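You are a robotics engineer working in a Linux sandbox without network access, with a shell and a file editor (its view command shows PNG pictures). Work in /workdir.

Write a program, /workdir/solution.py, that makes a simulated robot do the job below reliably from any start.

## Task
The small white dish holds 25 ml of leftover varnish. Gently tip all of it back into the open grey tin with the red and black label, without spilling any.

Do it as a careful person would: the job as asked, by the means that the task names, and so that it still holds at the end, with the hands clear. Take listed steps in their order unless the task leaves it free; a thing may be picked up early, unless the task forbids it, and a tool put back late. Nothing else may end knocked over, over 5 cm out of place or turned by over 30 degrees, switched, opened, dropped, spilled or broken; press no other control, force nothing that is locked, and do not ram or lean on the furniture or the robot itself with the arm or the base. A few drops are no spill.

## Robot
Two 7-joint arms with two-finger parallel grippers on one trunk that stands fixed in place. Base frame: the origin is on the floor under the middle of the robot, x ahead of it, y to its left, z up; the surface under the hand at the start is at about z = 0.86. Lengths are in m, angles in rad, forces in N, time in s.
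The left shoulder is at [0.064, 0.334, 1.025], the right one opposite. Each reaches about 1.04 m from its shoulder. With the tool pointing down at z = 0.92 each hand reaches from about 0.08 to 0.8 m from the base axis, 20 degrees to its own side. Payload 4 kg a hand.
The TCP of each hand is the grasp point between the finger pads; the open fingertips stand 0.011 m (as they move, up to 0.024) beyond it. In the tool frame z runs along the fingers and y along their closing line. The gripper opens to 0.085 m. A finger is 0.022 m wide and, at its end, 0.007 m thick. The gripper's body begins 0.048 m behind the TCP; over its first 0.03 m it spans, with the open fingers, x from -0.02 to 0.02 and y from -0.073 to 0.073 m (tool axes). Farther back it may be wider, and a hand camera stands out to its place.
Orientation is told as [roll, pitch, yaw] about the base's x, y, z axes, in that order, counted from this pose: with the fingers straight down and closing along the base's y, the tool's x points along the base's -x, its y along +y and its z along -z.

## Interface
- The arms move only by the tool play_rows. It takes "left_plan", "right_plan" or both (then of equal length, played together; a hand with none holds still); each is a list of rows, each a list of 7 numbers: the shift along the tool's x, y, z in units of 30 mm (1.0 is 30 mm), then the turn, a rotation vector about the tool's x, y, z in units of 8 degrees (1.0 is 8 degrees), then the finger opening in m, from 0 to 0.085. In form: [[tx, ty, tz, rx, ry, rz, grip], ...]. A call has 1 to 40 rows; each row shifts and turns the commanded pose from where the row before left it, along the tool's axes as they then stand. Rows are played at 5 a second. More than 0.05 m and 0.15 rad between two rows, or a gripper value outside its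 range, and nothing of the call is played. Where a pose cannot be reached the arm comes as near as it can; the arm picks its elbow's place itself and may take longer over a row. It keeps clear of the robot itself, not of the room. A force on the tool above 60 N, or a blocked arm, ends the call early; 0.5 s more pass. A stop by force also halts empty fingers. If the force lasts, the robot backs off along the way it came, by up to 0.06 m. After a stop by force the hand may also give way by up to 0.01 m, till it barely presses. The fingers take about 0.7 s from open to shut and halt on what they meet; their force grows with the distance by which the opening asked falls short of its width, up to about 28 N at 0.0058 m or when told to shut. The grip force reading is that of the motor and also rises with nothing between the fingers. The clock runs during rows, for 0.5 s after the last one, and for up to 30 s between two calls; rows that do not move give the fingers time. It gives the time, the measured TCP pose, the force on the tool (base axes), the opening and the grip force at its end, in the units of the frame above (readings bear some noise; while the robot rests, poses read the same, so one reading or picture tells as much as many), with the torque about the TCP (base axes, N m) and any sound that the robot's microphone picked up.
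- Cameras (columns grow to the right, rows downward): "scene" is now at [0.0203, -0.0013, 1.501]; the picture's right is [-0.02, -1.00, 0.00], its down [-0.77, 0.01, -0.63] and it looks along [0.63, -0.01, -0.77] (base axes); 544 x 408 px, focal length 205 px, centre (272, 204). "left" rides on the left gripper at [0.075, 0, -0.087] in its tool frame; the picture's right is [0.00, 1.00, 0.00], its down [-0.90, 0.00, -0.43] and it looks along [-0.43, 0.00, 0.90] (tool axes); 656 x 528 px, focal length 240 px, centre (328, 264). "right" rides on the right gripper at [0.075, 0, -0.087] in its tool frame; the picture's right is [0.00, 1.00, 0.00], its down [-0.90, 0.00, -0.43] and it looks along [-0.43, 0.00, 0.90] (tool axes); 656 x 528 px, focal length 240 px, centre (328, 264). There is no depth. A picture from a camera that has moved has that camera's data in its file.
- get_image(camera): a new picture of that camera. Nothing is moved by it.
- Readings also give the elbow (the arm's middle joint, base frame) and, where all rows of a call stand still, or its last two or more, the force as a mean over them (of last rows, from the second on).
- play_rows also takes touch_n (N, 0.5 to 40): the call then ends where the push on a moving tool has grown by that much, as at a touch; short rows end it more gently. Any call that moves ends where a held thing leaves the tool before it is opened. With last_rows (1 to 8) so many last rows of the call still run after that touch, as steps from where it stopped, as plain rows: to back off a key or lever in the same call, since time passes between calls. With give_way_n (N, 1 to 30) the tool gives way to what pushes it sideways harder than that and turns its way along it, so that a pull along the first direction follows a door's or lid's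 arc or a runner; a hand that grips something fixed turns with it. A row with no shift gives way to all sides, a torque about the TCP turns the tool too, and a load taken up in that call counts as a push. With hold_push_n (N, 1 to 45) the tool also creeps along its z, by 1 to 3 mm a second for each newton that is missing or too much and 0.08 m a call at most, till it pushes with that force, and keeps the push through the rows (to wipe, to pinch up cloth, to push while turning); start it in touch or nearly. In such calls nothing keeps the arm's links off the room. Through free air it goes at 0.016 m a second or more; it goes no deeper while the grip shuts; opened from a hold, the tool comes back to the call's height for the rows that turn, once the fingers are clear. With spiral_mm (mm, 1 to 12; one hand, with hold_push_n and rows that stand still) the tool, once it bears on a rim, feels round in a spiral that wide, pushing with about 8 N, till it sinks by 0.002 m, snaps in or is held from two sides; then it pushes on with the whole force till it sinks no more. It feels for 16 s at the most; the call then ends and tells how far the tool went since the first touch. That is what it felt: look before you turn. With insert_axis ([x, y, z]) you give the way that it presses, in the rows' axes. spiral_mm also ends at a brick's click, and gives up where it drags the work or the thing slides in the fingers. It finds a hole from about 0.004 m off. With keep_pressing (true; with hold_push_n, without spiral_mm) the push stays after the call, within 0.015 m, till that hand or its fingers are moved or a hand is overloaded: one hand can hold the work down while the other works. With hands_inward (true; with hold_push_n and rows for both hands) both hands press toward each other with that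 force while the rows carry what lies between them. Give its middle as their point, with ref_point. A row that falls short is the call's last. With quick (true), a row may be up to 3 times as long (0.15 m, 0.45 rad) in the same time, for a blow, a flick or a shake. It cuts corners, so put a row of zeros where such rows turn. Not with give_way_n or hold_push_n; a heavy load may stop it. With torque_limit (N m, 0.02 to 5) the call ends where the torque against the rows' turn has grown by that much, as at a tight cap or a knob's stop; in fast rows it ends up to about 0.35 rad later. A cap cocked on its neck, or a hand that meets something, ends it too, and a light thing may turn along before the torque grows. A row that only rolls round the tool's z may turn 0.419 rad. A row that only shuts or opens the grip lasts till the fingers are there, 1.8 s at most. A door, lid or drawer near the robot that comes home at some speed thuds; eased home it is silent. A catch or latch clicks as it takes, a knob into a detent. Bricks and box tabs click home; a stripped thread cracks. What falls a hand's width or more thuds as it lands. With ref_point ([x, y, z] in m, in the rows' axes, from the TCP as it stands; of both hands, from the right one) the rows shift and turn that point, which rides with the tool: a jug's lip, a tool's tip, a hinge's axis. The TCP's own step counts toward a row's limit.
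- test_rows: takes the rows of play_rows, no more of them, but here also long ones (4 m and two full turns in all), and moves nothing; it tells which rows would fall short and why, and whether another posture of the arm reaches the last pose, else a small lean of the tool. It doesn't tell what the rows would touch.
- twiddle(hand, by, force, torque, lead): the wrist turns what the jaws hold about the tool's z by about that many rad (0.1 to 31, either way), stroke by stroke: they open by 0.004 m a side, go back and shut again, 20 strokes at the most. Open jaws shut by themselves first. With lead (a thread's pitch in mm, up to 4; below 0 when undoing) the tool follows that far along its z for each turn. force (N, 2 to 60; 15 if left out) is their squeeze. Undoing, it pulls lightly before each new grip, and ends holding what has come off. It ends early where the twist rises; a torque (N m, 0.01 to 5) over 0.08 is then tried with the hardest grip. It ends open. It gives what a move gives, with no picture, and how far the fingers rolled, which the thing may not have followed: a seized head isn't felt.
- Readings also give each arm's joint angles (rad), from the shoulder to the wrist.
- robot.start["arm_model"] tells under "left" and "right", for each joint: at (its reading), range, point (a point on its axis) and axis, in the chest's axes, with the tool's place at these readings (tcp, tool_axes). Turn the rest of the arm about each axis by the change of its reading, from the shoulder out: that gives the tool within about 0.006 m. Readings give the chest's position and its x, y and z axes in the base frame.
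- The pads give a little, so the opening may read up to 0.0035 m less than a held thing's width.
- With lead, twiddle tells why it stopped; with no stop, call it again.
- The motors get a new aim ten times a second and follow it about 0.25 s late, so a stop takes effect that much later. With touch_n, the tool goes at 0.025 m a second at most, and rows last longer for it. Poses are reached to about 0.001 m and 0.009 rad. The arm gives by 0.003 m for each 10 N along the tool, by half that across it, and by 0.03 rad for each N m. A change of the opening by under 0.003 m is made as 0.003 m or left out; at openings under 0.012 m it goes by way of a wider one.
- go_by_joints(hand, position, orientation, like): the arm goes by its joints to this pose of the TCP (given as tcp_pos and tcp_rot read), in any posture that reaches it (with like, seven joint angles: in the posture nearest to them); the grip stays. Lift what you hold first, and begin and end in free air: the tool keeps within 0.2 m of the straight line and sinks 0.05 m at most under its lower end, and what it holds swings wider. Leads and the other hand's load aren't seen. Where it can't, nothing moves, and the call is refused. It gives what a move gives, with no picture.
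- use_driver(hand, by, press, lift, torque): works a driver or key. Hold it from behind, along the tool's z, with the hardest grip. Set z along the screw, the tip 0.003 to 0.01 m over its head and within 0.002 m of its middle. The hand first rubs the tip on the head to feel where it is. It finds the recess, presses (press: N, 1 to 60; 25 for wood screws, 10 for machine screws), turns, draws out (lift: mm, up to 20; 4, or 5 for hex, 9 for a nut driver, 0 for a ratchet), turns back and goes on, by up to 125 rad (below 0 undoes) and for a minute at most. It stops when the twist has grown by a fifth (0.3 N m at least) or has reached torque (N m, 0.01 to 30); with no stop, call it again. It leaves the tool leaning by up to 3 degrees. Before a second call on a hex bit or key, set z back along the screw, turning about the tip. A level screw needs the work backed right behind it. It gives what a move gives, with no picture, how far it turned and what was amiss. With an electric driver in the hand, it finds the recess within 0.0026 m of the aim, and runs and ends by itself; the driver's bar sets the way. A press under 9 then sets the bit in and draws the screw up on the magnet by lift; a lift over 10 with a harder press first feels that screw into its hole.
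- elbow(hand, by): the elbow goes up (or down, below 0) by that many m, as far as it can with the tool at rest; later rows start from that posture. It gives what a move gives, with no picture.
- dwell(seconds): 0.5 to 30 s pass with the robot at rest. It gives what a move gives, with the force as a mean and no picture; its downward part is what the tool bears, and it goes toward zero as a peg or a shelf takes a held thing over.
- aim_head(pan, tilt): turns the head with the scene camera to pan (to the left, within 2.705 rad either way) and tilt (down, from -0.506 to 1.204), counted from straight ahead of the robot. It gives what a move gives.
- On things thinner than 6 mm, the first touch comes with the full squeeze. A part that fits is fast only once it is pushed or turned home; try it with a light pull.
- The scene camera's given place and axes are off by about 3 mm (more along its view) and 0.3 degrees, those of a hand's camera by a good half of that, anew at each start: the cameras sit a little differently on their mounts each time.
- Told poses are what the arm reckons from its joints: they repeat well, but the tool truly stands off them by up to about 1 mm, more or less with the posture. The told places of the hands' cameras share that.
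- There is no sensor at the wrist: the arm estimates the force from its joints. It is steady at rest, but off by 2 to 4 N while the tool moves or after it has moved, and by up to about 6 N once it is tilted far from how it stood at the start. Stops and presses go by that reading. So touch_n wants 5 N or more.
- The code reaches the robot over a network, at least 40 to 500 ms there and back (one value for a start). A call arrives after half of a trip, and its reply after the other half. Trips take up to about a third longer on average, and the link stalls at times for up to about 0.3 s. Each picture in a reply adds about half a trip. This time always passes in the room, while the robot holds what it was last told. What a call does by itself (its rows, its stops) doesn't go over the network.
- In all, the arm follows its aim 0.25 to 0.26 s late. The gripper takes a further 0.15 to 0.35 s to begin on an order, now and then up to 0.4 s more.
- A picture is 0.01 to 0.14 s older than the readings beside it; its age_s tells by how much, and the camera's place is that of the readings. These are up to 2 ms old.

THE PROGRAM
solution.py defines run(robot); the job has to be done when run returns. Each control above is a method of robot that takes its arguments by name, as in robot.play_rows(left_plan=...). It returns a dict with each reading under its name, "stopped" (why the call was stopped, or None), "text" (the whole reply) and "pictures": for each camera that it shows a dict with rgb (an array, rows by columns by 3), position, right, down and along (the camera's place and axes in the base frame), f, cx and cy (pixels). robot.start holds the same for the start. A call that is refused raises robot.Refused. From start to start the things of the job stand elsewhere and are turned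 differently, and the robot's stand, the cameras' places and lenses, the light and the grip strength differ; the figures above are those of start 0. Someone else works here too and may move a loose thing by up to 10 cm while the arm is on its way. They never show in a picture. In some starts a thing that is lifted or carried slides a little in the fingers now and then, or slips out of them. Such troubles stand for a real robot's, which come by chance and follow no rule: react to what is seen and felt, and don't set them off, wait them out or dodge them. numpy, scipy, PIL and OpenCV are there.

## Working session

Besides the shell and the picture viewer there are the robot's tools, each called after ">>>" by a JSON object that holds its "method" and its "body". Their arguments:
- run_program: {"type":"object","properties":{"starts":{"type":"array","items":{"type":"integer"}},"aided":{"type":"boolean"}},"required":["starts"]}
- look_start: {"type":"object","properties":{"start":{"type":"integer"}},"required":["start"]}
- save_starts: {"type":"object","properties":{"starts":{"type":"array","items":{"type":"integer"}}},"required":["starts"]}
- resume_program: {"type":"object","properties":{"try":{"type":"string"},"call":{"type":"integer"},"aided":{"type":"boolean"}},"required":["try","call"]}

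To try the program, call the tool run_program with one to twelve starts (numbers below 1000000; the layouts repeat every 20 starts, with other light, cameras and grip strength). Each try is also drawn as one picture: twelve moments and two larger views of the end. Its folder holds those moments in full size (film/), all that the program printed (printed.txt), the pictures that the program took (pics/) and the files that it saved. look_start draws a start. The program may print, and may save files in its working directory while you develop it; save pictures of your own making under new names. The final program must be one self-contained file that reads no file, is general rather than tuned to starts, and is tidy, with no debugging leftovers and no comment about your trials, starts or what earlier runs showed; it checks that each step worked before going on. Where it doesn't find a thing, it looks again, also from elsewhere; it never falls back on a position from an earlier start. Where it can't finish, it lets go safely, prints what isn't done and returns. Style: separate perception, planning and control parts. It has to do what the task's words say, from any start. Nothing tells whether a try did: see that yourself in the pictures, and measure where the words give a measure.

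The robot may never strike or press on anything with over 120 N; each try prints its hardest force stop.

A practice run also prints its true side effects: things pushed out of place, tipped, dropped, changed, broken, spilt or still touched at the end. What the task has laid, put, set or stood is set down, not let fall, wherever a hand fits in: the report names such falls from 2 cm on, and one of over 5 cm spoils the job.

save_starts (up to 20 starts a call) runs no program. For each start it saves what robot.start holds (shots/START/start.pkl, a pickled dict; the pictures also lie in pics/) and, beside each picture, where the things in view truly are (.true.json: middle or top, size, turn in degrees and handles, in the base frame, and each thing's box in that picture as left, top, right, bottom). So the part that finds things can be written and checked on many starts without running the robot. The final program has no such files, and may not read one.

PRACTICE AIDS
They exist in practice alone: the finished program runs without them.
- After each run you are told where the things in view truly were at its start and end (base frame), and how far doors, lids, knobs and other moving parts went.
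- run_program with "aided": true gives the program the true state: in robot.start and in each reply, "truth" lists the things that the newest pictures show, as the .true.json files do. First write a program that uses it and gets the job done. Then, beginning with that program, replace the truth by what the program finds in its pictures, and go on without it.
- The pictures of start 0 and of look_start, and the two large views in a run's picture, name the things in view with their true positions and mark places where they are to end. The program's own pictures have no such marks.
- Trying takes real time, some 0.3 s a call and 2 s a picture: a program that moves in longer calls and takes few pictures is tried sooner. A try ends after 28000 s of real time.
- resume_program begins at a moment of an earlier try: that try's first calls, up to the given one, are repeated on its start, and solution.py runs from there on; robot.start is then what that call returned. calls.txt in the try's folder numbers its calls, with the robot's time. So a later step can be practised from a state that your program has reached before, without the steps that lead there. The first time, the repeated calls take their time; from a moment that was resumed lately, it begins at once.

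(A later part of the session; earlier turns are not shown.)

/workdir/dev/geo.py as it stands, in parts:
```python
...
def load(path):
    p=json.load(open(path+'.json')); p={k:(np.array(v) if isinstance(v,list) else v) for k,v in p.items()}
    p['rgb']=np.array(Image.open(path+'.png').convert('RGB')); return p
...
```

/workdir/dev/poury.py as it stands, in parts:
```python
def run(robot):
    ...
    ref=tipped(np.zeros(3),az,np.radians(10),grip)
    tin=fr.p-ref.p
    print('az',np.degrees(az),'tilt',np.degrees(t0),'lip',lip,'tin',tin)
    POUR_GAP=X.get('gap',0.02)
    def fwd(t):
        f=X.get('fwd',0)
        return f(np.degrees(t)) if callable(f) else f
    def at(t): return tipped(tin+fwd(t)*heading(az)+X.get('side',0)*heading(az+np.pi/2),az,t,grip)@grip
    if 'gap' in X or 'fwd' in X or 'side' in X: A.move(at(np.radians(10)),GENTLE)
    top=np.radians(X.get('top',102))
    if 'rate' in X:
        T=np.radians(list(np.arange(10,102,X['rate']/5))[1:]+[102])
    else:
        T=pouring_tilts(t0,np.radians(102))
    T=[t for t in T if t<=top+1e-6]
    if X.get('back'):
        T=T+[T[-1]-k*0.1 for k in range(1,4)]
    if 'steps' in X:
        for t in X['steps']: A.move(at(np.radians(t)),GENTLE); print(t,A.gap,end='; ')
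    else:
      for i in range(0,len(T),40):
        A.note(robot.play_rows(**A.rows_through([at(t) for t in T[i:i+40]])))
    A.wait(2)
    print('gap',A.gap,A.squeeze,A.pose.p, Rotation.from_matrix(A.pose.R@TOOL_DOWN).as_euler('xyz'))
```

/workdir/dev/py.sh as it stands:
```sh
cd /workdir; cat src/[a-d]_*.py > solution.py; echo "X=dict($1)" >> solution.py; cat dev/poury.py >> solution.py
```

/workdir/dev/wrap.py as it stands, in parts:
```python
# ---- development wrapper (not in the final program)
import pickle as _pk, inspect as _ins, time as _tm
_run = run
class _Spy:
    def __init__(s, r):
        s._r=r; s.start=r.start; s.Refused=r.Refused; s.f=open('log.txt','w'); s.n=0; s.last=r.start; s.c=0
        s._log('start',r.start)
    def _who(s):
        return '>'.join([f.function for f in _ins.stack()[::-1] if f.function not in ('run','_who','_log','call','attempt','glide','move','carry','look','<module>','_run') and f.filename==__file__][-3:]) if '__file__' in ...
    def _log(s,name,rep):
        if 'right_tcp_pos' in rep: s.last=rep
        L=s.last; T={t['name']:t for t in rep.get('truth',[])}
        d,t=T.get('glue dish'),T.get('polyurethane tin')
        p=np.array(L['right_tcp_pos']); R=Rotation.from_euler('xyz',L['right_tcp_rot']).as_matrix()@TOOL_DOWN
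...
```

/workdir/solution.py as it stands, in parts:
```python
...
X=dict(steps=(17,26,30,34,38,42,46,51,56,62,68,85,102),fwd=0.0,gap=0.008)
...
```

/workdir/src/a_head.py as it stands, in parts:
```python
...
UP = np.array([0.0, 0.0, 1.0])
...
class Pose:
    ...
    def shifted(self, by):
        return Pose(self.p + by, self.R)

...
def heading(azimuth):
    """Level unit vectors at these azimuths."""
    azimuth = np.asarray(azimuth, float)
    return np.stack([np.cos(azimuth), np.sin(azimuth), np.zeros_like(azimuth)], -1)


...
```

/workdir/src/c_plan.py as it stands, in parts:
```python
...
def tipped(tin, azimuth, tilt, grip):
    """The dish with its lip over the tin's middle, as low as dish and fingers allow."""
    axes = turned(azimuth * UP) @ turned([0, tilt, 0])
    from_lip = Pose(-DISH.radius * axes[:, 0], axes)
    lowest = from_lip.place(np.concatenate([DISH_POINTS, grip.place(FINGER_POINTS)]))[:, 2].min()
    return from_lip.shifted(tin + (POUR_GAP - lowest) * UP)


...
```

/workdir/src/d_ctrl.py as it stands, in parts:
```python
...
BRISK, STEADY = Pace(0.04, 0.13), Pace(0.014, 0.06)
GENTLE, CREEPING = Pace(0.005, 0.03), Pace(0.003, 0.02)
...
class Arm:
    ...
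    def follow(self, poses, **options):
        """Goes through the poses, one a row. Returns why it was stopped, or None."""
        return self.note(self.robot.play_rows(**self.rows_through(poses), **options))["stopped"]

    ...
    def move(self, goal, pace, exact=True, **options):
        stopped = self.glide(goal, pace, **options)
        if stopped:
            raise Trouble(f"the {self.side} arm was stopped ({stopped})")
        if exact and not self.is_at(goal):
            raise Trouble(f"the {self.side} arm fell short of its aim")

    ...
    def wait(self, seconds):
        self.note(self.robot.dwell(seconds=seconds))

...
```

>>> {"method": "resume_program", "body": {"try": "037_start544434", "call": 37}}

```text
start 544434: the program ran to its end; ended at 105 s after 15 calls; force stops 0; side effects: glue dish tipped; spilled 1 ml, and the words allow no drop; glue dish is still touched; picture: runs/049_start544434/film.png
truly, at the start (base frame, m): glue dish middle [0.533, -0.037, 0.881], turned -109.0 degrees; polyurethane tin middle [0.357, -0.121, 0.926], turned -137.0 degrees; sander switch middle [0.307, -0.03, 0.999], slid to -0.004 (shut -0.004, open 0.004); speed dial middle [0.238, 0.053, 1.012], turned to 100.0 degrees (shut 0.0, open 200.0); orbital sander middle [0.255, 0.031, 0.951], turned 128.0 degrees; green-jawed bar clamp middle [0.345, -0.406, 0.904], turned 70.0 degrees; beer caddy middle [0.392, 0.256, 0.942], turned 32.0 degrees; block plane middle [0.3, -0.297, 0.926], turned 33.0 degrees; black-jawed bar clamp middle [0.4, -0.383, 0.915], turned 60.0 degrees; black-jawed bar clamp middle [0.49, -0.331, 0.945], turned 79.0 degrees; clamp trigger middle [0.401, -0.363, 0.948], turned to -0.0 degrees (shut 0.0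, open 22.0); cardboard box lid middle [0.307, -0.3, 0.904], turned to -0.0 degrees (shut 0.0, open 150.0); clamp release lever middle [0.435, -0.357, 0.948], turned to -0.0 degrees (shut 0.0, open 14.0); clamp trigger middle [0.313, -0.379, 0.942], turned to -0.0 degrees (shut 0.0, open 22.0); dust box middle [0.209, 0.09, 0.912], turned 128.0 degrees; claw hammer middle [0.346, -0.249, 0.872], turned 4.0 degrees
truly, at the end (base frame, m): glue dish middle [0.365, -0.131, 1.037], turned -151.0 degrees; polyurethane tin middle [0.357, -0.121, 0.926], turned -137.0 degrees; sander switch middle [0.307, -0.03, 0.999], slid to -0.004 (shut -0.004, open 0.004); black-jawed bar clamp middle [0.491, -0.331, 0.945], turned 79.0 degrees; claw hammer middle [0.346, -0.249, 0.872], turned 4.0 degrees; black-jawed bar clamp middle [0.4, -0.383, 0.915], turned 60.0 degrees; orbital sander middle [0.255, 0.031, 0.951], turned 128.0 degrees; green-jawed bar clamp middle [0.345, -0.406, 0.904], turned 70.0 degrees; wood shaving middle [0.418, -0.025, 0.871], turned 120.0 degrees; block plane middle [0.3, -0.297, 0.926], turned 33.0 degrees; cardboard box lid middle [0.307, -0.3, 0.904], turned to -0.0 degrees (shut 0.0, open 150.0); speed dial middle [0.238, 0.053, 1.012], turned to 100.0 degrees (shut 0.0, open 200.0); clamp trigger middle [0.46, -0.323, 0.925], turned to -0.0 degrees (shut 0.0, open 22.0); sanding pad middle [0.275, 0.005, 0.872], turned to 0.0 degrees (shut 0.0, open 360.0); small cardboard box middle [0.307, -0.3, 0.882], turned 86.0 degrees; clamp trigger middle [0.401, -0.363, 0.948], turned to -0.0 degrees (shut 0.0, open 22.0)
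truly, parts that move: sander switch slides from -4 (shut) to 4 (open) mm: -4 at the start, -4 to -4 on the way, -4 at the end; speed dial turns from 0 (shut) to 200 (open) degrees: 100 at the start, 100 to 100 on the way, 100 at the end; clamp trigger turns from 0 (shut) to 22 (open) degrees: -0 at the start, -0 to -0 on the way, -0 at the end; cardboard box lid turns from 0 (shut) to 150 (open) degrees: -0 at the start, -0 to -0 on the way, -0 at the end; clamp release lever turns from 0 (shut) to 14 (open) degrees: -0 at the start, -0 to -0 on the way, -0 at the end; clamp trigger turns from 0 (shut) to 22 (open) degrees: -0 at the start, -0 to -0 on the way, -0 at the end; sanding pad turns from 0 (shut) to 360 (open) degrees: 0 at the start, 0 to 0 on the way, 0 at the end; clamp trigger turns from 0 (shut) to 22 (open) degrees: -0 at the start, -0 to -0 on the way, -0 at the end
az -53.23686562526647 tilt 10.274312061806054 lip [ 0.35589999 -0.11922446  1.03251616] tin [ 0.35591275 -0.11925067  0.98388377]
17 0.0672; 26 0.0672; 30 0.0672; 34 0.0672; 38 0.0672; 42 0.0672; 46 0.0672; 51 0.0672; 56 0.0672; 62 0.0672; 68 0.0672; 85 0.0672; 102 0.0672; gap 0.0672 44.1 [ 0.3689 -0.1366  1.034 ] [ 0.011 -1.154  2.204]
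```

```bash
cd /workdir; bash dev/py.sh "steps=(17,26,30,34,38,42,46,51,56,62,68,85,102),fwd=0.0,gap=0.008"
```

```text
(no output)
```

>>> {"method": "resume_program", "body": {"try": "037_start544434", "call": 37}}

```text
start 544434: the program ran to its end; ended at 104 s after 15 calls; force stops 0; side effects: glue dish tipped; spilled 2 ml, and the words allow no drop; glue dish is still touched; picture: runs/050_start544434/film.png
truly, at the start (base frame, m): glue dish middle [0.533, -0.037, 0.881], turned -109.0 degrees; polyurethane tin middle [0.357, -0.121, 0.926], turned -137.0 degrees; sander switch middle [0.307, -0.03, 0.999], slid to -0.004 (shut -0.004, open 0.004); speed dial middle [0.238, 0.053, 1.012], turned to 100.0 degrees (shut 0.0, open 200.0); orbital sander middle [0.255, 0.031, 0.951], turned 128.0 degrees; green-jawed bar clamp middle [0.345, -0.406, 0.904], turned 70.0 degrees; beer caddy middle [0.392, 0.256, 0.942], turned 32.0 degrees; block plane middle [0.3, -0.297, 0.926], turned 33.0 degrees; black-jawed bar clamp middle [0.4, -0.383, 0.915], turned 60.0 degrees; black-jawed bar clamp middle [0.49, -0.331, 0.945], turned 79.0 degrees; clamp trigger middle [0.401, -0.363, 0.948], turned to -0.0 degrees (shut 0.0, open 22.0); cardboard box lid middle [0.307, -0.3, 0.904], turned to -0.0 degrees (shut 0.0, open 150.0); clamp release lever middle [0.435, -0.357, 0.948], turned to -0.0 degrees (shut 0.0, open 14.0); clamp trigger middle [0.313, -0.379, 0.942], turned to -0.0 degrees (shut 0.0, open 22.0); dust box middle [0.209, 0.09, 0.912], turned 128.0 degrees; claw hammer middle [0.346, -0.249, 0.872], turned 4.0 degrees
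truly, at the end (base frame, m): glue dish middle [0.354, -0.116, 1.026], turned -152.0 degrees; polyurethane tin middle [0.357, -0.121, 0.926], turned -137.0 degrees; sander switch middle [0.307, -0.03, 0.999], slid to -0.004 (shut -0.004, open 0.004); orbital sander middle [0.255, 0.031, 0.951], turned 128.0 degrees; claw hammer middle [0.346, -0.249, 0.872], turned 4.0 degrees; wood shaving middle [0.418, -0.025, 0.871], turned 120.0 degrees; black-jawed bar clamp middle [0.491, -0.331, 0.945], turned 79.0 degrees; green-jawed bar clamp middle [0.345, -0.406, 0.904], turned 70.0 degrees; black-jawed bar clamp middle [0.4, -0.383, 0.915], turned 60.0 degrees; speed dial middle [0.238, 0.053, 1.012], turned to 100.0 degrees (shut 0.0, open 200.0); sanding pad middle [0.275, 0.005, 0.872], turned to 0.0 degrees (shut 0.0, open 360.0); block plane middle [0.3, -0.297, 0.926], turned 33.0 degrees; cardboard box lid middle [0.307, -0.3, 0.904], turned to -0.0 degrees (shut 0.0, open 150.0); black-jawed bar clamp middle [0.502, -0.309, 0.895], turned 79.0 degrees; small cardboard box middle [0.307, -0.3, 0.882], turned 86.0 degrees; clamp trigger middle [0.46, -0.323, 0.925], turned to -0.0 degrees (shut 0.0, open 22.0)
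truly, parts that move: sander switch slides from -4 (shut) to 4 (open) mm: -4 at the start, -4 to -4 on the way, -4 at the end; speed dial turns from 0 (shut) to 200 (open) degrees: 100 at the start, 100 to 100 on the way, 100 at the end; clamp trigger turns from 0 (shut) to 22 (open) degrees: -0 at the start, -0 to -0 on the way, -0 at the end; cardboard box lid turns from 0 (shut) to 150 (open) degrees: -0 at the start, -0 to -0 on the way, -0 at the end; clamp release lever turns from 0 (shut) to 14 (open) degrees: -0 at the start, -0 to -0 on the way, -0 at the end; clamp trigger turns from 0 (shut) to 22 (open) degrees: -0 at the start, -0 to -0 on the way, -0 at the end; sanding pad turns from 0 (shut) to 360 (open) degrees: 0 at the start, 0 to 0 on the way, 0 at the end; clamp trigger turns from 0 (shut) to 22 (open) degrees: -0 at the start, -0 to -0 on the way, -0 at the end
az -53.23686562526647 tilt 10.274312061806054 lip [ 0.35589999 -0.11922446  1.03251616] tin [ 0.35591275 -0.11925067  0.98388377]
17 0.0672; 26 0.0672; 30 0.0672; 34 0.0659; 38 0.0659; 42 0.0659; 46 0.0659; 51 0.0659; 56 0.0659; 62 0.0659; 68 0.0659; 85 0.0659; 102 0.0659; gap 0.0659 40.2 [ 0.3583 -0.1222  1.0225] [ 0.004 -1.159  2.213]
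```

```bash
cd /workdir; bash dev/py.sh "steps=(17,26,30,34,38,42,46,51,56,62,68,85,102),fwd=0.011,gap=0.010"
```

```text
(no output)
```

>>> {"method": "resume_program", "body": {"try": "037_start544434", "call": 37}}

```text
start 544434: the program ran to its end; ended at 104 s after 15 calls; force stops 0; side effects: glue dish tipped; spilled 2 ml, and the words allow no drop; glue dish is still touched; picture: runs/051_start544434/film.png
truly, at the start (base frame, m): glue dish middle [0.533, -0.037, 0.881], turned -109.0 degrees; polyurethane tin middle [0.357, -0.121, 0.926], turned -137.0 degrees; sander switch middle [0.307, -0.03, 0.999], slid to -0.004 (shut -0.004, open 0.004); speed dial middle [0.238, 0.053, 1.012], turned to 100.0 degrees (shut 0.0, open 200.0); orbital sander middle [0.255, 0.031, 0.951], turned 128.0 degrees; green-jawed bar clamp middle [0.345, -0.406, 0.904], turned 70.0 degrees; beer caddy middle [0.392, 0.256, 0.942], turned 32.0 degrees; block plane middle [0.3, -0.297, 0.926], turned 33.0 degrees; black-jawed bar clamp middle [0.4, -0.383, 0.915], turned 60.0 degrees; black-jawed bar clamp middle [0.49, -0.331, 0.945], turned 79.0 degrees; clamp trigger middle [0.401, -0.363, 0.948], turned to -0.0 degrees (shut 0.0, open 22.0); cardboard box lid middle [0.307, -0.3, 0.904], turned to -0.0 degrees (shut 0.0, open 150.0); clamp release lever middle [0.435, -0.357, 0.948], turned to -0.0 degrees (shut 0.0, open 14.0); clamp trigger middle [0.313, -0.379, 0.942], turned to -0.0 degrees (shut 0.0, open 22.0); dust box middle [0.209, 0.09, 0.912], turned 128.0 degrees; claw hammer middle [0.346, -0.249, 0.872], turned 4.0 degrees
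truly, at the end (base frame, m): glue dish middle [0.36, -0.125, 1.029], turned -151.0 degrees; polyurethane tin middle [0.357, -0.121, 0.926], turned -137.0 degrees; sander switch middle [0.307, -0.03, 0.999], slid to -0.004 (shut -0.004, open 0.004); claw hammer middle [0.346, -0.249, 0.872], turned 4.0 degrees; black-jawed bar clamp middle [0.491, -0.331, 0.945], turned 79.0 degrees; orbital sander middle [0.255, 0.031, 0.951], turned 128.0 degrees; wood shaving middle [0.418, -0.025, 0.871], turned 120.0 degrees; green-jawed bar clamp middle [0.345, -0.406, 0.904], turned 70.0 degrees; black-jawed bar clamp middle [0.4, -0.383, 0.915], turned 60.0 degrees; block plane middle [0.3, -0.297, 0.926], turned 33.0 degrees; cardboard box lid middle [0.307, -0.3, 0.904], turned to -0.0 degrees (shut 0.0, open 150.0); sanding pad middle [0.275, 0.005, 0.872], turned to 0.0 degrees (shut 0.0, open 360.0); speed dial middle [0.238, 0.053, 1.012], turned to 100.0 degrees (shut 0.0, open 200.0); black-jawed bar clamp middle [0.502, -0.309, 0.895], turned 79.0 degrees; small cardboard box middle [0.307, -0.3, 0.882], turned 86.0 degrees; clamp trigger middle [0.46, -0.323, 0.925], turned to -0.0 degrees (shut 0.0, open 22.0)
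truly, parts that move: sander switch slides from -4 (shut) to 4 (open) mm: -4 at the start, -4 to -4 on the way, -4 at the end; speed dial turns from 0 (shut) to 200 (open) degrees: 100 at the start, 100 to 100 on the way, 100 at the end; clamp trigger turns from 0 (shut) to 22 (open) degrees: -0 at the start, -0 to -0 on the way, -0 at the end; cardboard box lid turns from 0 (shut) to 150 (open) degrees: -0 at the start, -0 to -0 on the way, -0 at the end; clamp release lever turns from 0 (shut) to 14 (open) degrees: -0 at the start, -0 to -0 on the way, -0 at the end; clamp trigger turns from 0 (shut) to 22 (open) degrees: -0 at the start, -0 to -0 on the way, -0 at the end; sanding pad turns from 0 (shut) to 360 (open) degrees: 0 at the start, 0 to 0 on the way, 0 at the end; clamp trigger turns from 0 (shut) to 22 (open) degrees: -0 at the start, -0 to -0 on the way, -0 at the end
az -53.23686562526647 tilt 10.274312061806054 lip [ 0.35589999 -0.11922446  1.03251616] tin [ 0.35591275 -0.11925067  0.98388377]
17 0.0672; 26 0.0672; 30 0.0672; 34 0.0672; 38 0.0672; 42 0.0672; 46 0.0672; 51 0.0672; 56 0.0672; 62 0.0672; 68 0.0672; 85 0.0672; 102 0.0672; gap 0.0672 43.5 [ 0.3646 -0.1308  1.0251] [ 0.011 -1.155  2.204]
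```

```bash
cd /workdir; bash dev/py.sh "steps=(17,26,30,34,38,42,46,51,56,62,68,85,102),fwd=0.026,gap=0.010"
```

```text
(no output)
```

>>> {"method": "resume_program", "body": {"try": "037_start544434", "call": 37}}

```text
start 544434: the program ran to its end; ended at 105 s after 15 calls; force stops 0; side effects: glue dish tipped; spilled 2 ml, and the words allow no drop; glue dish is still touched; picture: runs/052_start544434/film.png
truly, at the start (base frame, m): glue dish middle [0.533, -0.037, 0.881], turned -109.0 degrees; polyurethane tin middle [0.357, -0.121, 0.926], turned -137.0 degrees; sander switch middle [0.307, -0.03, 0.999], slid to -0.004 (shut -0.004, open 0.004); speed dial middle [0.238, 0.053, 1.012], turned to 100.0 degrees (shut 0.0, open 200.0); orbital sander middle [0.255, 0.031, 0.951], turned 128.0 degrees; green-jawed bar clamp middle [0.345, -0.406, 0.904], turned 70.0 degrees; beer caddy middle [0.392, 0.256, 0.942], turned 32.0 degrees; block plane middle [0.3, -0.297, 0.926], turned 33.0 degrees; black-jawed bar clamp middle [0.4, -0.383, 0.915], turned 60.0 degrees; black-jawed bar clamp middle [0.49, -0.331, 0.945], turned 79.0 degrees; clamp trigger middle [0.401, -0.363, 0.948], turned to -0.0 degrees (shut 0.0, open 22.0); cardboard box lid middle [0.307, -0.3, 0.904], turned to -0.0 degrees (shut 0.0, open 150.0); clamp release lever middle [0.435, -0.357, 0.948], turned to -0.0 degrees (shut 0.0, open 14.0); clamp trigger middle [0.313, -0.379, 0.942], turned to -0.0 degrees (shut 0.0, open 22.0); dust box middle [0.209, 0.09, 0.912], turned 128.0 degrees; claw hammer middle [0.346, -0.249, 0.872], turned 4.0 degrees
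truly, at the end (base frame, m): glue dish middle [0.37, -0.137, 1.028], turned -152.0 degrees; polyurethane tin middle [0.357, -0.121, 0.926], turned -137.0 degrees; sander switch middle [0.307, -0.03, 0.999], slid to -0.004 (shut -0.004, open 0.004); black-jawed bar clamp middle [0.491, -0.331, 0.945], turned 79.0 degrees; claw hammer middle [0.346, -0.249, 0.872], turned 4.0 degrees; black-jawed bar clamp middle [0.4, -0.383, 0.915], turned 60.0 degrees; green-jawed bar clamp middle [0.345, -0.406, 0.904], turned 70.0 degrees; wood shaving middle [0.418, -0.025, 0.871], turned 120.0 degrees; orbital sander middle [0.255, 0.031, 0.951], turned 128.0 degrees; block plane middle [0.3, -0.297, 0.926], turned 33.0 degrees; cardboard box lid middle [0.307, -0.3, 0.904], turned to -0.0 degrees (shut 0.0, open 150.0); black-jawed bar clamp middle [0.502, -0.309, 0.895], turned 79.0 degrees; clamp trigger middle [0.46, -0.323, 0.925], turned to -0.0 degrees (shut 0.0, open 22.0); small cardboard box middle [0.307, -0.3, 0.882], turned 86.0 degrees; sanding pad middle [0.275, 0.005, 0.872], turned to 0.0 degrees (shut 0.0, open 360.0); clamp trigger middle [0.401, -0.363, 0.948], turned to -0.0 degrees (shut 0.0, open 22.0)
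truly, parts that move: sander switch slides from -4 (shut) to 4 (open) mm: -4 at the start, -4 to -4 on the way, -4 at the end; speed dial turns from 0 (shut) to 200 (open) degrees: 100 at the start, 100 to 100 on the way, 100 at the end; clamp trigger turns from 0 (shut) to 22 (open) degrees: -0 at the start, -0 to -0 on the way, -0 at the end; cardboard box lid turns from 0 (shut) to 150 (open) degrees: -0 at the start, -0 to -0 on the way, -0 at the end; clamp release lever turns from 0 (shut) to 14 (open) degrees: -0 at the start, -0 to -0 on the way, -0 at the end; clamp trigger turns from 0 (shut) to 22 (open) degrees: -0 at the start, -0 to -0 on the way, -0 at the end; sanding pad turns from 0 (shut) to 360 (open) degrees: 0 at the start, 0 to 0 on the way, 0 at the end; clamp trigger turns from 0 (shut) to 22 (open) degrees: -0 at the start, -0 to -0 on the way, -0 at the end
az -53.23686562526647 tilt 10.274312061806054 lip [ 0.35589999 -0.11922446  1.03251616] tin [ 0.35591275 -0.11925067  0.98388377]
17 0.0672; 26 0.0672; 30 0.0672; 34 0.0672; 38 0.0672; 42 0.0672; 46 0.0672; 51 0.0672; 56 0.0672; 62 0.0672; 68 0.0672; 85 0.0664; 102 0.0664; gap 0.0664 41.8 [ 0.3736 -0.1426  1.0243] [ 2.22044605e-16 -1.15400000e+00  2.21300000e+00]
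```

```bash
cd /workdir; python3 - <<'E'
s=open('dev/poury.py').read()
s=s.replace("    if 'gap' in X or","""    import pickle
    def tour(tag):
        if not X.get('tour'): return
        lvl=tipped(tin,az,0,grip)@grip
        A.move(lvl,STEADY); A.move(lvl.shifted(0.07*UP),STEADY)
        for k,(b,sd) in enumerate([(-0.13,0),(-0.07,0.07),(-0.07,-0.07),(0.0,0)]):
            A.move(lvl.shifted(0.07*UP+b*heading(az)+sd*heading(az+np.pi/2)),STEADY)
            A.wait(0.5)
            pickle.dump(dict(robot.get_image(camera='right'))['pictures']['right'],open(f'{tag}{k}.pkl','wb'))
        A.move(lvl,STEADY); A.move(at(np.radians(10)),GENTLE)
    tour('a')
    if 'gap' in X or""",1)
s=s.replace("    A.wait(2)\n","""    A.wait(2)
    if X.get('tour'):
        A.follow([at(t) for t in np.radians(np.linspace(102,0,30))]); tour('b')
""")
open('dev/poury.py','w').write(s)
E
bash dev/py.sh "steps=(17,26,30,34,38,42,46,51,56,62,68,85,102),tour=1"
```

```text
(no output)
```

>>> {"method": "resume_program", "body": {"try": "037_start544434", "call": 37}}

```text
start 544434: the program ran to its end; ended at 168 s after 47 calls; force stops 0; side effects: spilled 2 ml, and the words allow no drop; glue dish is still touched; picture: runs/053_start544434/film.png
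truly, at the start (base frame, m): glue dish middle [0.533, -0.037, 0.881], turned -109.0 degrees; polyurethane tin middle [0.357, -0.121, 0.926], turned -137.0 degrees; sander switch middle [0.307, -0.03, 0.999], slid to -0.004 (shut -0.004, open 0.004); speed dial middle [0.238, 0.053, 1.012], turned to 100.0 degrees (shut 0.0, open 200.0); orbital sander middle [0.255, 0.031, 0.951], turned 128.0 degrees; green-jawed bar clamp middle [0.345, -0.406, 0.904], turned 70.0 degrees; beer caddy middle [0.392, 0.256, 0.942], turned 32.0 degrees; block plane middle [0.3, -0.297, 0.926], turned 33.0 degrees; black-jawed bar clamp middle [0.4, -0.383, 0.915], turned 60.0 degrees; black-jawed bar clamp middle [0.49, -0.331, 0.945], turned 79.0 degrees; clamp trigger middle [0.401, -0.363, 0.948], turned to -0.0 degrees (shut 0.0, open 22.0); cardboard box lid middle [0.307, -0.3, 0.904], turned to -0.0 degrees (shut 0.0, open 150.0); clamp release lever middle [0.435, -0.357, 0.948], turned to -0.0 degrees (shut 0.0, open 14.0); clamp trigger middle [0.313, -0.379, 0.942], turned to -0.0 degrees (shut 0.0, open 22.0); dust box middle [0.209, 0.09, 0.912], turned 128.0 degrees; claw hammer middle [0.346, -0.249, 0.872], turned 4.0 degrees
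truly, at the end (base frame, m): glue dish middle [0.338, -0.09, 1.031], turned -106.0 degrees; polyurethane tin middle [0.357, -0.121, 0.926], turned -137.0 degrees; orbital sander middle [0.255, 0.031, 0.951], turned 128.0 degrees; speed dial middle [0.238, 0.053, 1.012], turned to 100.0 degrees (shut 0.0, open 200.0); wood shaving middle [0.418, -0.025, 0.871], turned 120.0 degrees; sanding pad middle [0.275, 0.005, 0.872], turned to 0.0 degrees (shut 0.0, open 360.0); claw hammer middle [0.346, -0.249, 0.872], turned 4.0 degrees; black-jawed bar clamp middle [0.491, -0.331, 0.945], turned 79.0 degrees; green-jawed bar clamp middle [0.345, -0.406, 0.904], turned 70.0 degrees; black-jawed bar clamp middle [0.4, -0.383, 0.915], turned 60.0 degrees; block plane middle [0.3, -0.297, 0.926], turned 33.0 degrees; cardboard box lid middle [0.307, -0.3, 0.904], turned to -0.0 degrees (shut 0.0, open 150.0); glue cap middle [0.447, 0.572, 1.097], turned 28.0 degrees; dust box middle [0.209, 0.09, 0.912], turned 128.0 degrees; small cardboard box middle [0.307, -0.3, 0.882], turned 86.0 degrees; black-jawed bar clamp middle [0.502, -0.309, 0.895], turned 79.0 degrees
truly, parts that move: sander switch slides from -4 (shut) to 4 (open) mm: -4 at the start, -4 to -4 on the way, -4 at the end; speed dial turns from 0 (shut) to 200 (open) degrees: 100 at the start, 100 to 100 on the way, 100 at the end; clamp trigger turns from 0 (shut) to 22 (open) degrees: -0 at the start, -0 to -0 on the way, -0 at the end; cardboard box lid turns from 0 (shut) to 150 (open) degrees: -0 at the start, -0 to -0 on the way, -0 at the end; clamp release lever turns from 0 (shut) to 14 (open) degrees: -0 at the start, -0 to -0 on the way, -0 at the end; clamp trigger turns from 0 (shut) to 22 (open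) degrees: -0 at the start, -0 to -0 on the way, -0 at the end; sanding pad turns from 0 (shut) to 360 (open) degrees: 0 at the start, 0 to 0 on the way, 0 at the end; clamp trigger turns from 0 (shut) to 22 (open) degrees: -0 at the start, -0 to -0 on the way, -0 at the end
az -53.23686562526647 tilt 10.274312061806054 lip [ 0.35589999 -0.11922446  1.03251616] tin [ 0.35591275 -0.11925067  0.98388377]
17 0.0659; 26 0.0659; 30 0.0659; 34 0.0659; 38 0.0659; 42 0.0657; 46 0.0657; 51 0.0657; 56 0.0657; 62 0.0657; 68 0.0657; 85 0.0657; 102 0.0657; gap 0.0648 42.6 [ 0.3376 -0.0945  1.0357] [0.007 0.454 2.218]
```

```bash
cd /workdir; python3 - <<'E'
import pickle,glob,numpy as np,cv2
from PIL import Image
d=sorted(glob.glob('runs/05*_start544434'))[-1]; print(d)
rows=[]
for k in range(4):
    a,b=[np.asarray(pickle.load(open(f'{d}/{t}{k}.pkl','rb'))['rgb'],np.uint8)[0:330,130:530] for t in 'ab']
    rows.append(np.vstack([a,b]))
Image.fromarray(np.hstack(rows)).save('pics/a.png')
E
```

```text
runs/053_start544434
```

View /workdir/pics/a.png

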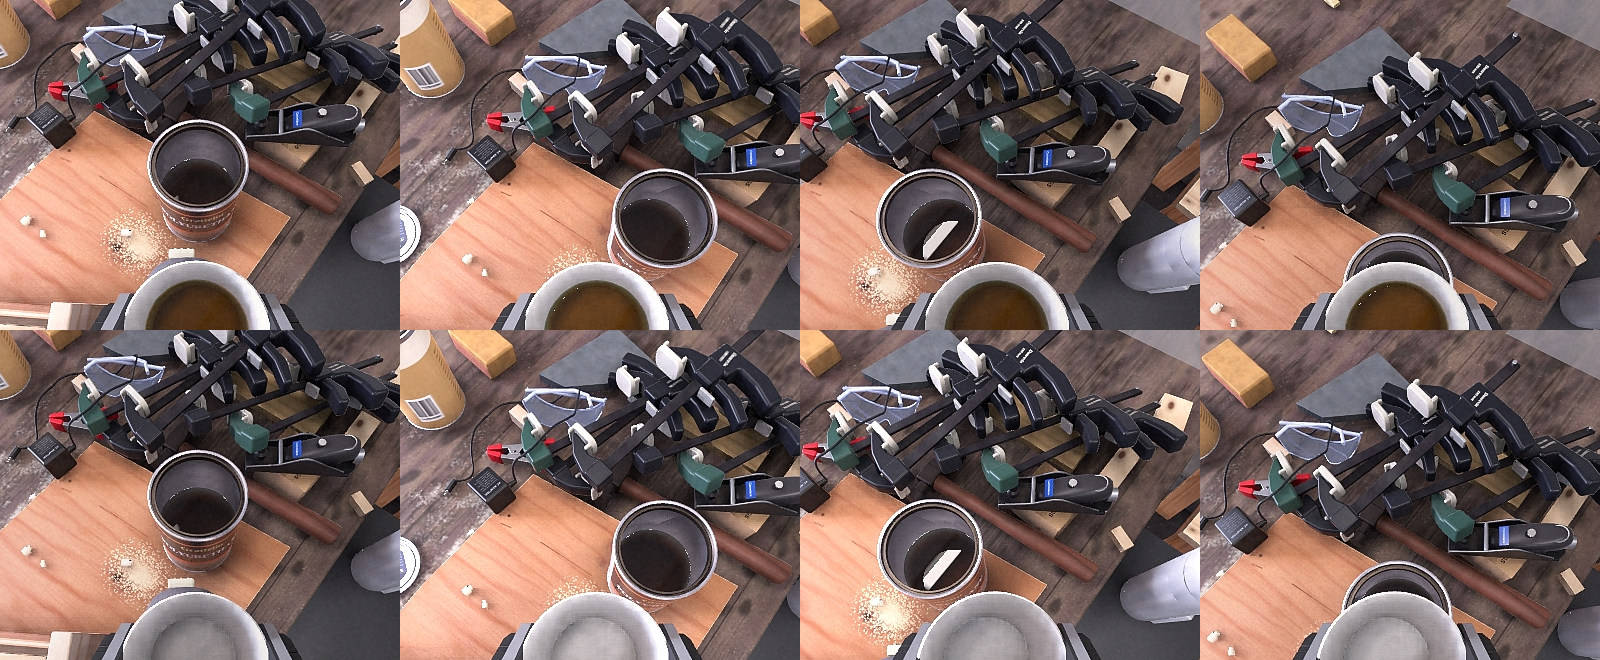

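```bash
cd /workdir; python3 - <<'E'
import pickle,glob,numpy as np,cv2
from PIL import Image
d='runs/053_start544434'
rows=[]
for k,(cx,cy) in enumerate([(328,195),(398,225),(262,225)]):
    A,B=[np.asarray(pickle.load(open(f'{d}/{t}{k}.pkl','rb'))['rgb'],np.uint8) for t in 'ab']
    sl=np.s_[cy-85:cy+85,cx-85:cx+85]
    ga,gb=[cv2.cvtColor(x,cv2.COLOR_RGB2GRAY).astype(np.float32) for x in (A,B)]
    M=np.eye(2,3,dtype=np.float32); mask=np.zeros(ga.shape,np.uint8); mask[20:255,150:520]=1
    _,M=cv2.findTransformECC(ga,gb,M,cv2.MOTION_EUCLIDEAN,(3,60,1e-6),mask,3)
    B=cv2.warpAffine(B,M,A.shape[1::-1],flags=cv2.INTER_CUBIC+cv2.WARP_INVERSE_MAP)
    D=np.clip(128+4*(cv2.GaussianBlur(B.astype(np.float32),(0,0),0.8)-cv2.GaussianBlur(A.astype(np.float32),(0,0),0.8)),0,255).astype(np.uint8)
    rows.append(np.vstack([cv2.resize(x[sl],None,fx=2.6,fy=2.6,interpolation=cv2.INTER_CUBIC) for x in (B,D)]))
Image.fromarray(np.hstack(rows)).save('pics/a.png')
E
```

```text
(no output)
```

View /workdir/pics/a.png

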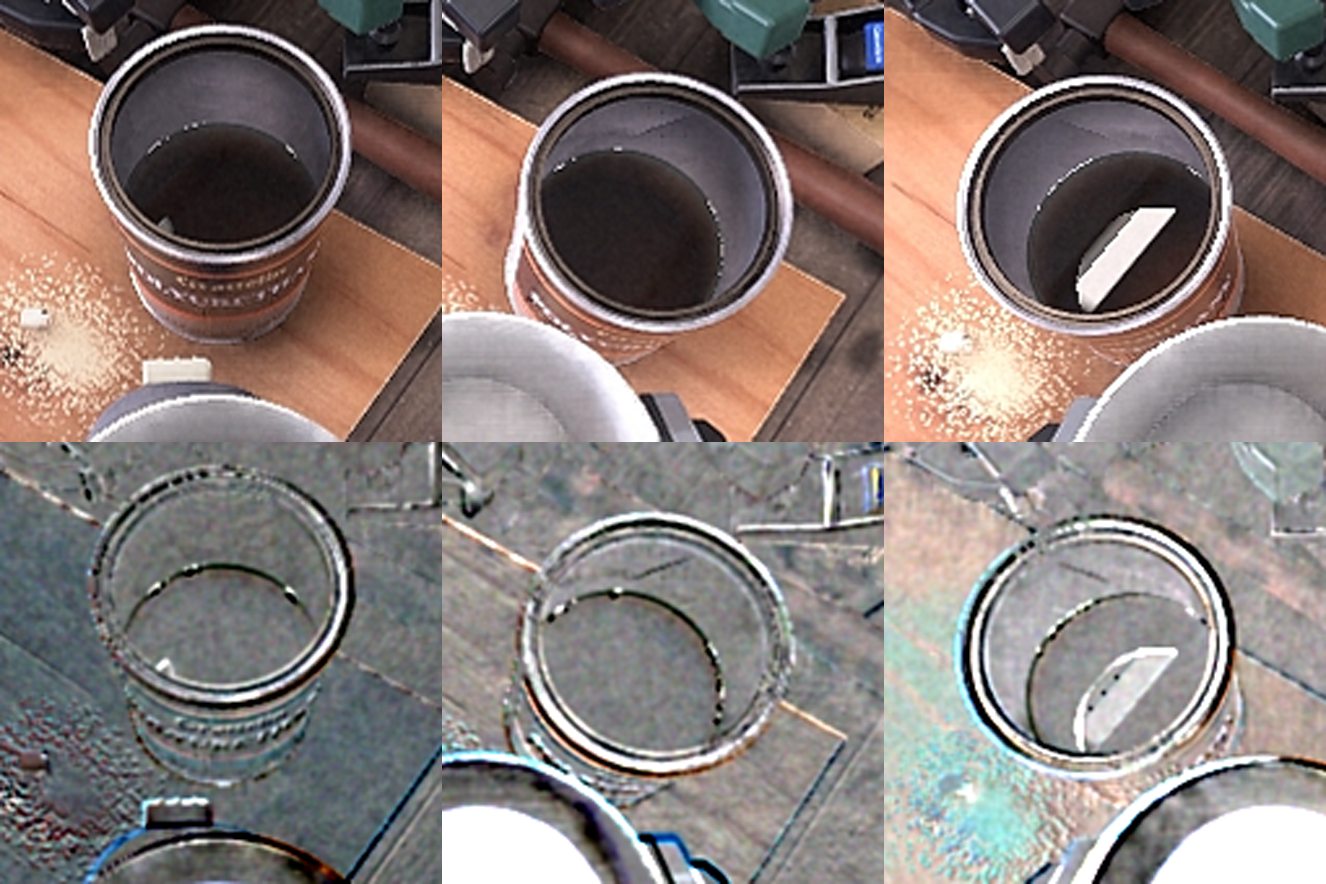

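```bash
cd /workdir; bash dev/py.sh "rate=9.5"
```

```text
(no output)
```

>>> {"method": "resume_program", "body": {"try": "037_start544434", "call": 37}}

```text
start 544434: the program ran to its end; ended at 84 s after 3 calls; force stops 0; side effects: glue dish tipped; glue dish is still touched; picture: runs/054_start544434/film.png
truly, at the start (base frame, m): glue dish middle [0.533, -0.037, 0.881], turned -109.0 degrees; polyurethane tin middle [0.357, -0.121, 0.926], turned -137.0 degrees; sander switch middle [0.307, -0.03, 0.999], slid to -0.004 (shut -0.004, open 0.004); speed dial middle [0.238, 0.053, 1.012], turned to 100.0 degrees (shut 0.0, open 200.0); orbital sander middle [0.255, 0.031, 0.951], turned 128.0 degrees; green-jawed bar clamp middle [0.345, -0.406, 0.904], turned 70.0 degrees; beer caddy middle [0.392, 0.256, 0.942], turned 32.0 degrees; block plane middle [0.3, -0.297, 0.926], turned 33.0 degrees; black-jawed bar clamp middle [0.4, -0.383, 0.915], turned 60.0 degrees; black-jawed bar clamp middle [0.49, -0.331, 0.945], turned 79.0 degrees; clamp trigger middle [0.401, -0.363, 0.948], turned to -0.0 degrees (shut 0.0, open 22.0); cardboard box lid middle [0.307, -0.3, 0.904], turned to -0.0 degrees (shut 0.0, open 150.0); clamp release lever middle [0.435, -0.357, 0.948], turned to -0.0 degrees (shut 0.0, open 14.0); clamp trigger middle [0.313, -0.379, 0.942], turned to -0.0 degrees (shut 0.0, open 22.0); dust box middle [0.209, 0.09, 0.912], turned 128.0 degrees; claw hammer middle [0.346, -0.249, 0.872], turned 4.0 degrees
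truly, at the end (base frame, m): glue dish middle [0.354, -0.116, 1.038], turned -151.0 degrees; polyurethane tin middle [0.357, -0.121, 0.926], turned -137.0 degrees; sander switch middle [0.307, -0.03, 0.999], slid to -0.004 (shut -0.004, open 0.004); orbital sander middle [0.255, 0.031, 0.951], turned 128.0 degrees; claw hammer middle [0.346, -0.249, 0.872], turned 4.0 degrees; wood shaving middle [0.418, -0.025, 0.871], turned 120.0 degrees; black-jawed bar clamp middle [0.491, -0.331, 0.945], turned 79.0 degrees; green-jawed bar clamp middle [0.345, -0.406, 0.904], turned 70.0 degrees; black-jawed bar clamp middle [0.4, -0.383, 0.915], turned 60.0 degrees; speed dial middle [0.238, 0.053, 1.012], turned to 100.0 degrees (shut 0.0, open 200.0); sanding pad middle [0.275, 0.005, 0.872], turned to 0.0 degrees (shut 0.0, open 360.0); block plane middle [0.3, -0.297, 0.926], turned 33.0 degrees; cardboard box lid middle [0.307, -0.3, 0.904], turned to -0.0 degrees (shut 0.0, open 150.0); black-jawed bar clamp middle [0.502, -0.309, 0.895], turned 79.0 degrees; small cardboard box middle [0.307, -0.3, 0.882], turned 86.0 degrees; glue cap middle [0.447, 0.572, 1.097], turned 28.0 degrees
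truly, parts that move: sander switch slides from -4 (shut) to 4 (open) mm: -4 at the start, -4 to -4 on the way, -4 at the end; speed dial turns from 0 (shut) to 200 (open) degrees: 100 at the start, 100 to 100 on the way, 100 at the end; clamp trigger turns from 0 (shut) to 22 (open) degrees: -0 at the start, -0 to -0 on the way, -0 at the end; cardboard box lid turns from 0 (shut) to 150 (open) degrees: -0 at the start, -0 to -0 on the way, -0 at the end; clamp release lever turns from 0 (shut) to 14 (open) degrees: -0 at the start, -0 to -0 on the way, -0 at the end; clamp trigger turns from 0 (shut) to 22 (open) degrees: -0 at the start, -0 to -0 on the way, -0 at the end; sanding pad turns from 0 (shut) to 360 (open) degrees: 0 at the start, 0 to 0 on the way, 0 at the end
az -53.23686562526647 tilt 10.274312061806054 lip [ 0.35589999 -0.11922446  1.03251616] tin [ 0.35591275 -0.11925067  0.98388377]
gap 0.0672 43.5 [ 0.3581 -0.1217  1.0352] [-0.009 -1.145  2.22 ]
```

```bash
cd /workdir; bash dev/py.sh "rate=4"
```

```text
(no output)
```

>>> {"method": "resume_program", "body": {"try": "037_start544434", "call": 37}}

```text
start 544434: the program ran to its end; ended at 98 s after 4 calls; force stops 0; side effects: glue dish tipped; spilled 2 ml, and the words allow no drop; glue dish is still touched; picture: runs/055_start544434/film.png
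truly, at the start (base frame, m): glue dish middle [0.533, -0.037, 0.881], turned -109.0 degrees; polyurethane tin middle [0.357, -0.121, 0.926], turned -137.0 degrees; sander switch middle [0.307, -0.03, 0.999], slid to -0.004 (shut -0.004, open 0.004); speed dial middle [0.238, 0.053, 1.012], turned to 100.0 degrees (shut 0.0, open 200.0); orbital sander middle [0.255, 0.031, 0.951], turned 128.0 degrees; green-jawed bar clamp middle [0.345, -0.406, 0.904], turned 70.0 degrees; beer caddy middle [0.392, 0.256, 0.942], turned 32.0 degrees; block plane middle [0.3, -0.297, 0.926], turned 33.0 degrees; black-jawed bar clamp middle [0.4, -0.383, 0.915], turned 60.0 degrees; black-jawed bar clamp middle [0.49, -0.331, 0.945], turned 79.0 degrees; clamp trigger middle [0.401, -0.363, 0.948], turned to -0.0 degrees (shut 0.0, open 22.0); cardboard box lid middle [0.307, -0.3, 0.904], turned to -0.0 degrees (shut 0.0, open 150.0); clamp release lever middle [0.435, -0.357, 0.948], turned to -0.0 degrees (shut 0.0, open 14.0); clamp trigger middle [0.313, -0.379, 0.942], turned to -0.0 degrees (shut 0.0, open 22.0); dust box middle [0.209, 0.09, 0.912], turned 128.0 degrees; claw hammer middle [0.346, -0.249, 0.872], turned 4.0 degrees
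truly, at the end (base frame, m): glue dish middle [0.354, -0.117, 1.039], turned -152.0 degrees; polyurethane tin middle [0.357, -0.121, 0.926], turned -137.0 degrees; sander switch middle [0.307, -0.03, 0.999], slid to -0.004 (shut -0.004, open 0.004); orbital sander middle [0.255, 0.031, 0.951], turned 128.0 degrees; claw hammer middle [0.346, -0.249, 0.872], turned 4.0 degrees; wood shaving middle [0.418, -0.025, 0.871], turned 120.0 degrees; black-jawed bar clamp middle [0.491, -0.331, 0.945], turned 79.0 degrees; green-jawed bar clamp middle [0.345, -0.406, 0.904], turned 70.0 degrees; black-jawed bar clamp middle [0.4, -0.383, 0.915], turned 60.0 degrees; speed dial middle [0.238, 0.053, 1.012], turned to 100.0 degrees (shut 0.0, open 200.0); sanding pad middle [0.275, 0.005, 0.872], turned to 0.0 degrees (shut 0.0, open 360.0); block plane middle [0.3, -0.297, 0.926], turned 33.0 degrees; cardboard box lid middle [0.307, -0.3, 0.904], turned to -0.0 degrees (shut 0.0, open 150.0); black-jawed bar clamp middle [0.502, -0.309, 0.895], turned 79.0 degrees; small cardboard box middle [0.307, -0.3, 0.882], turned 86.0 degrees; clamp trigger middle [0.46, -0.323, 0.925], turned to -0.0 degrees (shut 0.0, open 22.0)
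truly, parts that move: sander switch slides from -4 (shut) to 4 (open) mm: -4 at the start, -4 to -4 on the way, -4 at the end; speed dial turns from 0 (shut) to 200 (open) degrees: 100 at the start, 100 to 100 on the way, 100 at the end; clamp trigger turns from 0 (shut) to 22 (open) degrees: -0 at the start, -0 to -0 on the way, -0 at the end; cardboard box lid turns from 0 (shut) to 150 (open) degrees: -0 at the start, -0 to -0 on the way, -0 at the end; clamp release lever turns from 0 (shut) to 14 (open) degrees: -0 at the start, -0 to -0 on the way, -0 at the end; clamp trigger turns from 0 (shut) to 22 (open) degrees: -0 at the start, -0 to -0 on the way, -0 at the end; sanding pad turns from 0 (shut) to 360 (open) degrees: 0 at the start, 0 to 0 on the way, 0 at the end; clamp trigger turns from 0 (shut) to 22 (open) degrees: -0 at the start, -0 to -0 on the way, -0 at the end
az -53.23686562526647 tilt 10.274312061806054 lip [ 0.35589999 -0.11922446  1.03251616] tin [ 0.35591275 -0.11925067  0.98388377]
gap 0.0659 40.0 [ 0.3579 -0.1229  1.0352] [ 0.007 -1.154  2.204]
```

```bash
cd /workdir; bash dev/py.sh "rate=36"
```

```text
(no output)
```

>>> {"method": "resume_program", "body": {"try": "037_start544434", "call": 37}}

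```text
start 544434: the program ran to its end; ended at 76 s after 2 calls; force stops 0; side effects: glue dish tipped; glue dish is still touched; picture: runs/056_start544434/film.png
truly, at the start (base frame, m): glue dish middle [0.533, -0.037, 0.881], turned -109.0 degrees; polyurethane tin middle [0.357, -0.121, 0.926], turned -137.0 degrees; sander switch middle [0.307, -0.03, 0.999], slid to -0.004 (shut -0.004, open 0.004); speed dial middle [0.238, 0.053, 1.012], turned to 100.0 degrees (shut 0.0, open 200.0); orbital sander middle [0.255, 0.031, 0.951], turned 128.0 degrees; green-jawed bar clamp middle [0.345, -0.406, 0.904], turned 70.0 degrees; beer caddy middle [0.392, 0.256, 0.942], turned 32.0 degrees; block plane middle [0.3, -0.297, 0.926], turned 33.0 degrees; black-jawed bar clamp middle [0.4, -0.383, 0.915], turned 60.0 degrees; black-jawed bar clamp middle [0.49, -0.331, 0.945], turned 79.0 degrees; clamp trigger middle [0.401, -0.363, 0.948], turned to -0.0 degrees (shut 0.0, open 22.0); cardboard box lid middle [0.307, -0.3, 0.904], turned to -0.0 degrees (shut 0.0, open 150.0); clamp release lever middle [0.435, -0.357, 0.948], turned to -0.0 degrees (shut 0.0, open 14.0); clamp trigger middle [0.313, -0.379, 0.942], turned to -0.0 degrees (shut 0.0, open 22.0); dust box middle [0.209, 0.09, 0.912], turned 128.0 degrees; claw hammer middle [0.346, -0.249, 0.872], turned 4.0 degrees
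truly, at the end (base frame, m): glue dish middle [0.354, -0.117, 1.038], turned -152.0 degrees; polyurethane tin middle [0.357, -0.121, 0.926], turned -137.0 degrees; sander switch middle [0.307, -0.03, 0.999], slid to -0.004 (shut -0.004, open 0.004); orbital sander middle [0.255, 0.031, 0.951], turned 128.0 degrees; claw hammer middle [0.346, -0.249, 0.872], turned 4.0 degrees; wood shaving middle [0.418, -0.025, 0.871], turned 120.0 degrees; black-jawed bar clamp middle [0.491, -0.331, 0.945], turned 79.0 degrees; green-jawed bar clamp middle [0.345, -0.406, 0.904], turned 70.0 degrees; black-jawed bar clamp middle [0.4, -0.383, 0.915], turned 60.0 degrees; speed dial middle [0.238, 0.053, 1.012], turned to 100.0 degrees (shut 0.0, open 200.0); sanding pad middle [0.275, 0.005, 0.872], turned to 0.0 degrees (shut 0.0, open 360.0); block plane middle [0.3, -0.297, 0.926], turned 33.0 degrees; cardboard box lid middle [0.307, -0.3, 0.904], turned to -0.0 degrees (shut 0.0, open 150.0); black-jawed bar clamp middle [0.502, -0.309, 0.895], turned 79.0 degrees; small cardboard box middle [0.307, -0.3, 0.882], turned 86.0 degrees; clamp trigger middle [0.46, -0.323, 0.925], turned to -0.0 degrees (shut 0.0, open 22.0)
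truly, parts that move: sander switch slides from -4 (shut) to 4 (open) mm: -4 at the start, -4 to -4 on the way, -4 at the end; speed dial turns from 0 (shut) to 200 (open) degrees: 100 at the start, 100 to 100 on the way, 100 at the end; clamp trigger turns from 0 (shut) to 22 (open) degrees: -0 at the start, -0 to -0 on the way, -0 at the end; cardboard box lid turns from 0 (shut) to 150 (open) degrees: -0 at the start, -0 to -0 on the way, -0 at the end; clamp release lever turns from 0 (shut) to 14 (open) degrees: -0 at the start, -0 to -0 on the way, -0 at the end; clamp trigger turns from 0 (shut) to 22 (open) degrees: -0 at the start, -0 to -0 on the way, -0 at the end; sanding pad turns from 0 (shut) to 360 (open) degrees: 0 at the start, 0 to 0 on the way, 0 at the end; clamp trigger turns from 0 (shut) to 22 (open) degrees: -0 at the start, -0 to -0 on the way, -0 at the end
az -53.23686562526647 tilt 10.274312061806054 lip [ 0.35589999 -0.11922446  1.03251616] tin [ 0.35591275 -0.11925067  0.98388377]
gap 0.0659 40.3 [ 0.3582 -0.1227  1.0342] [ 0.009 -1.152  2.203]
```

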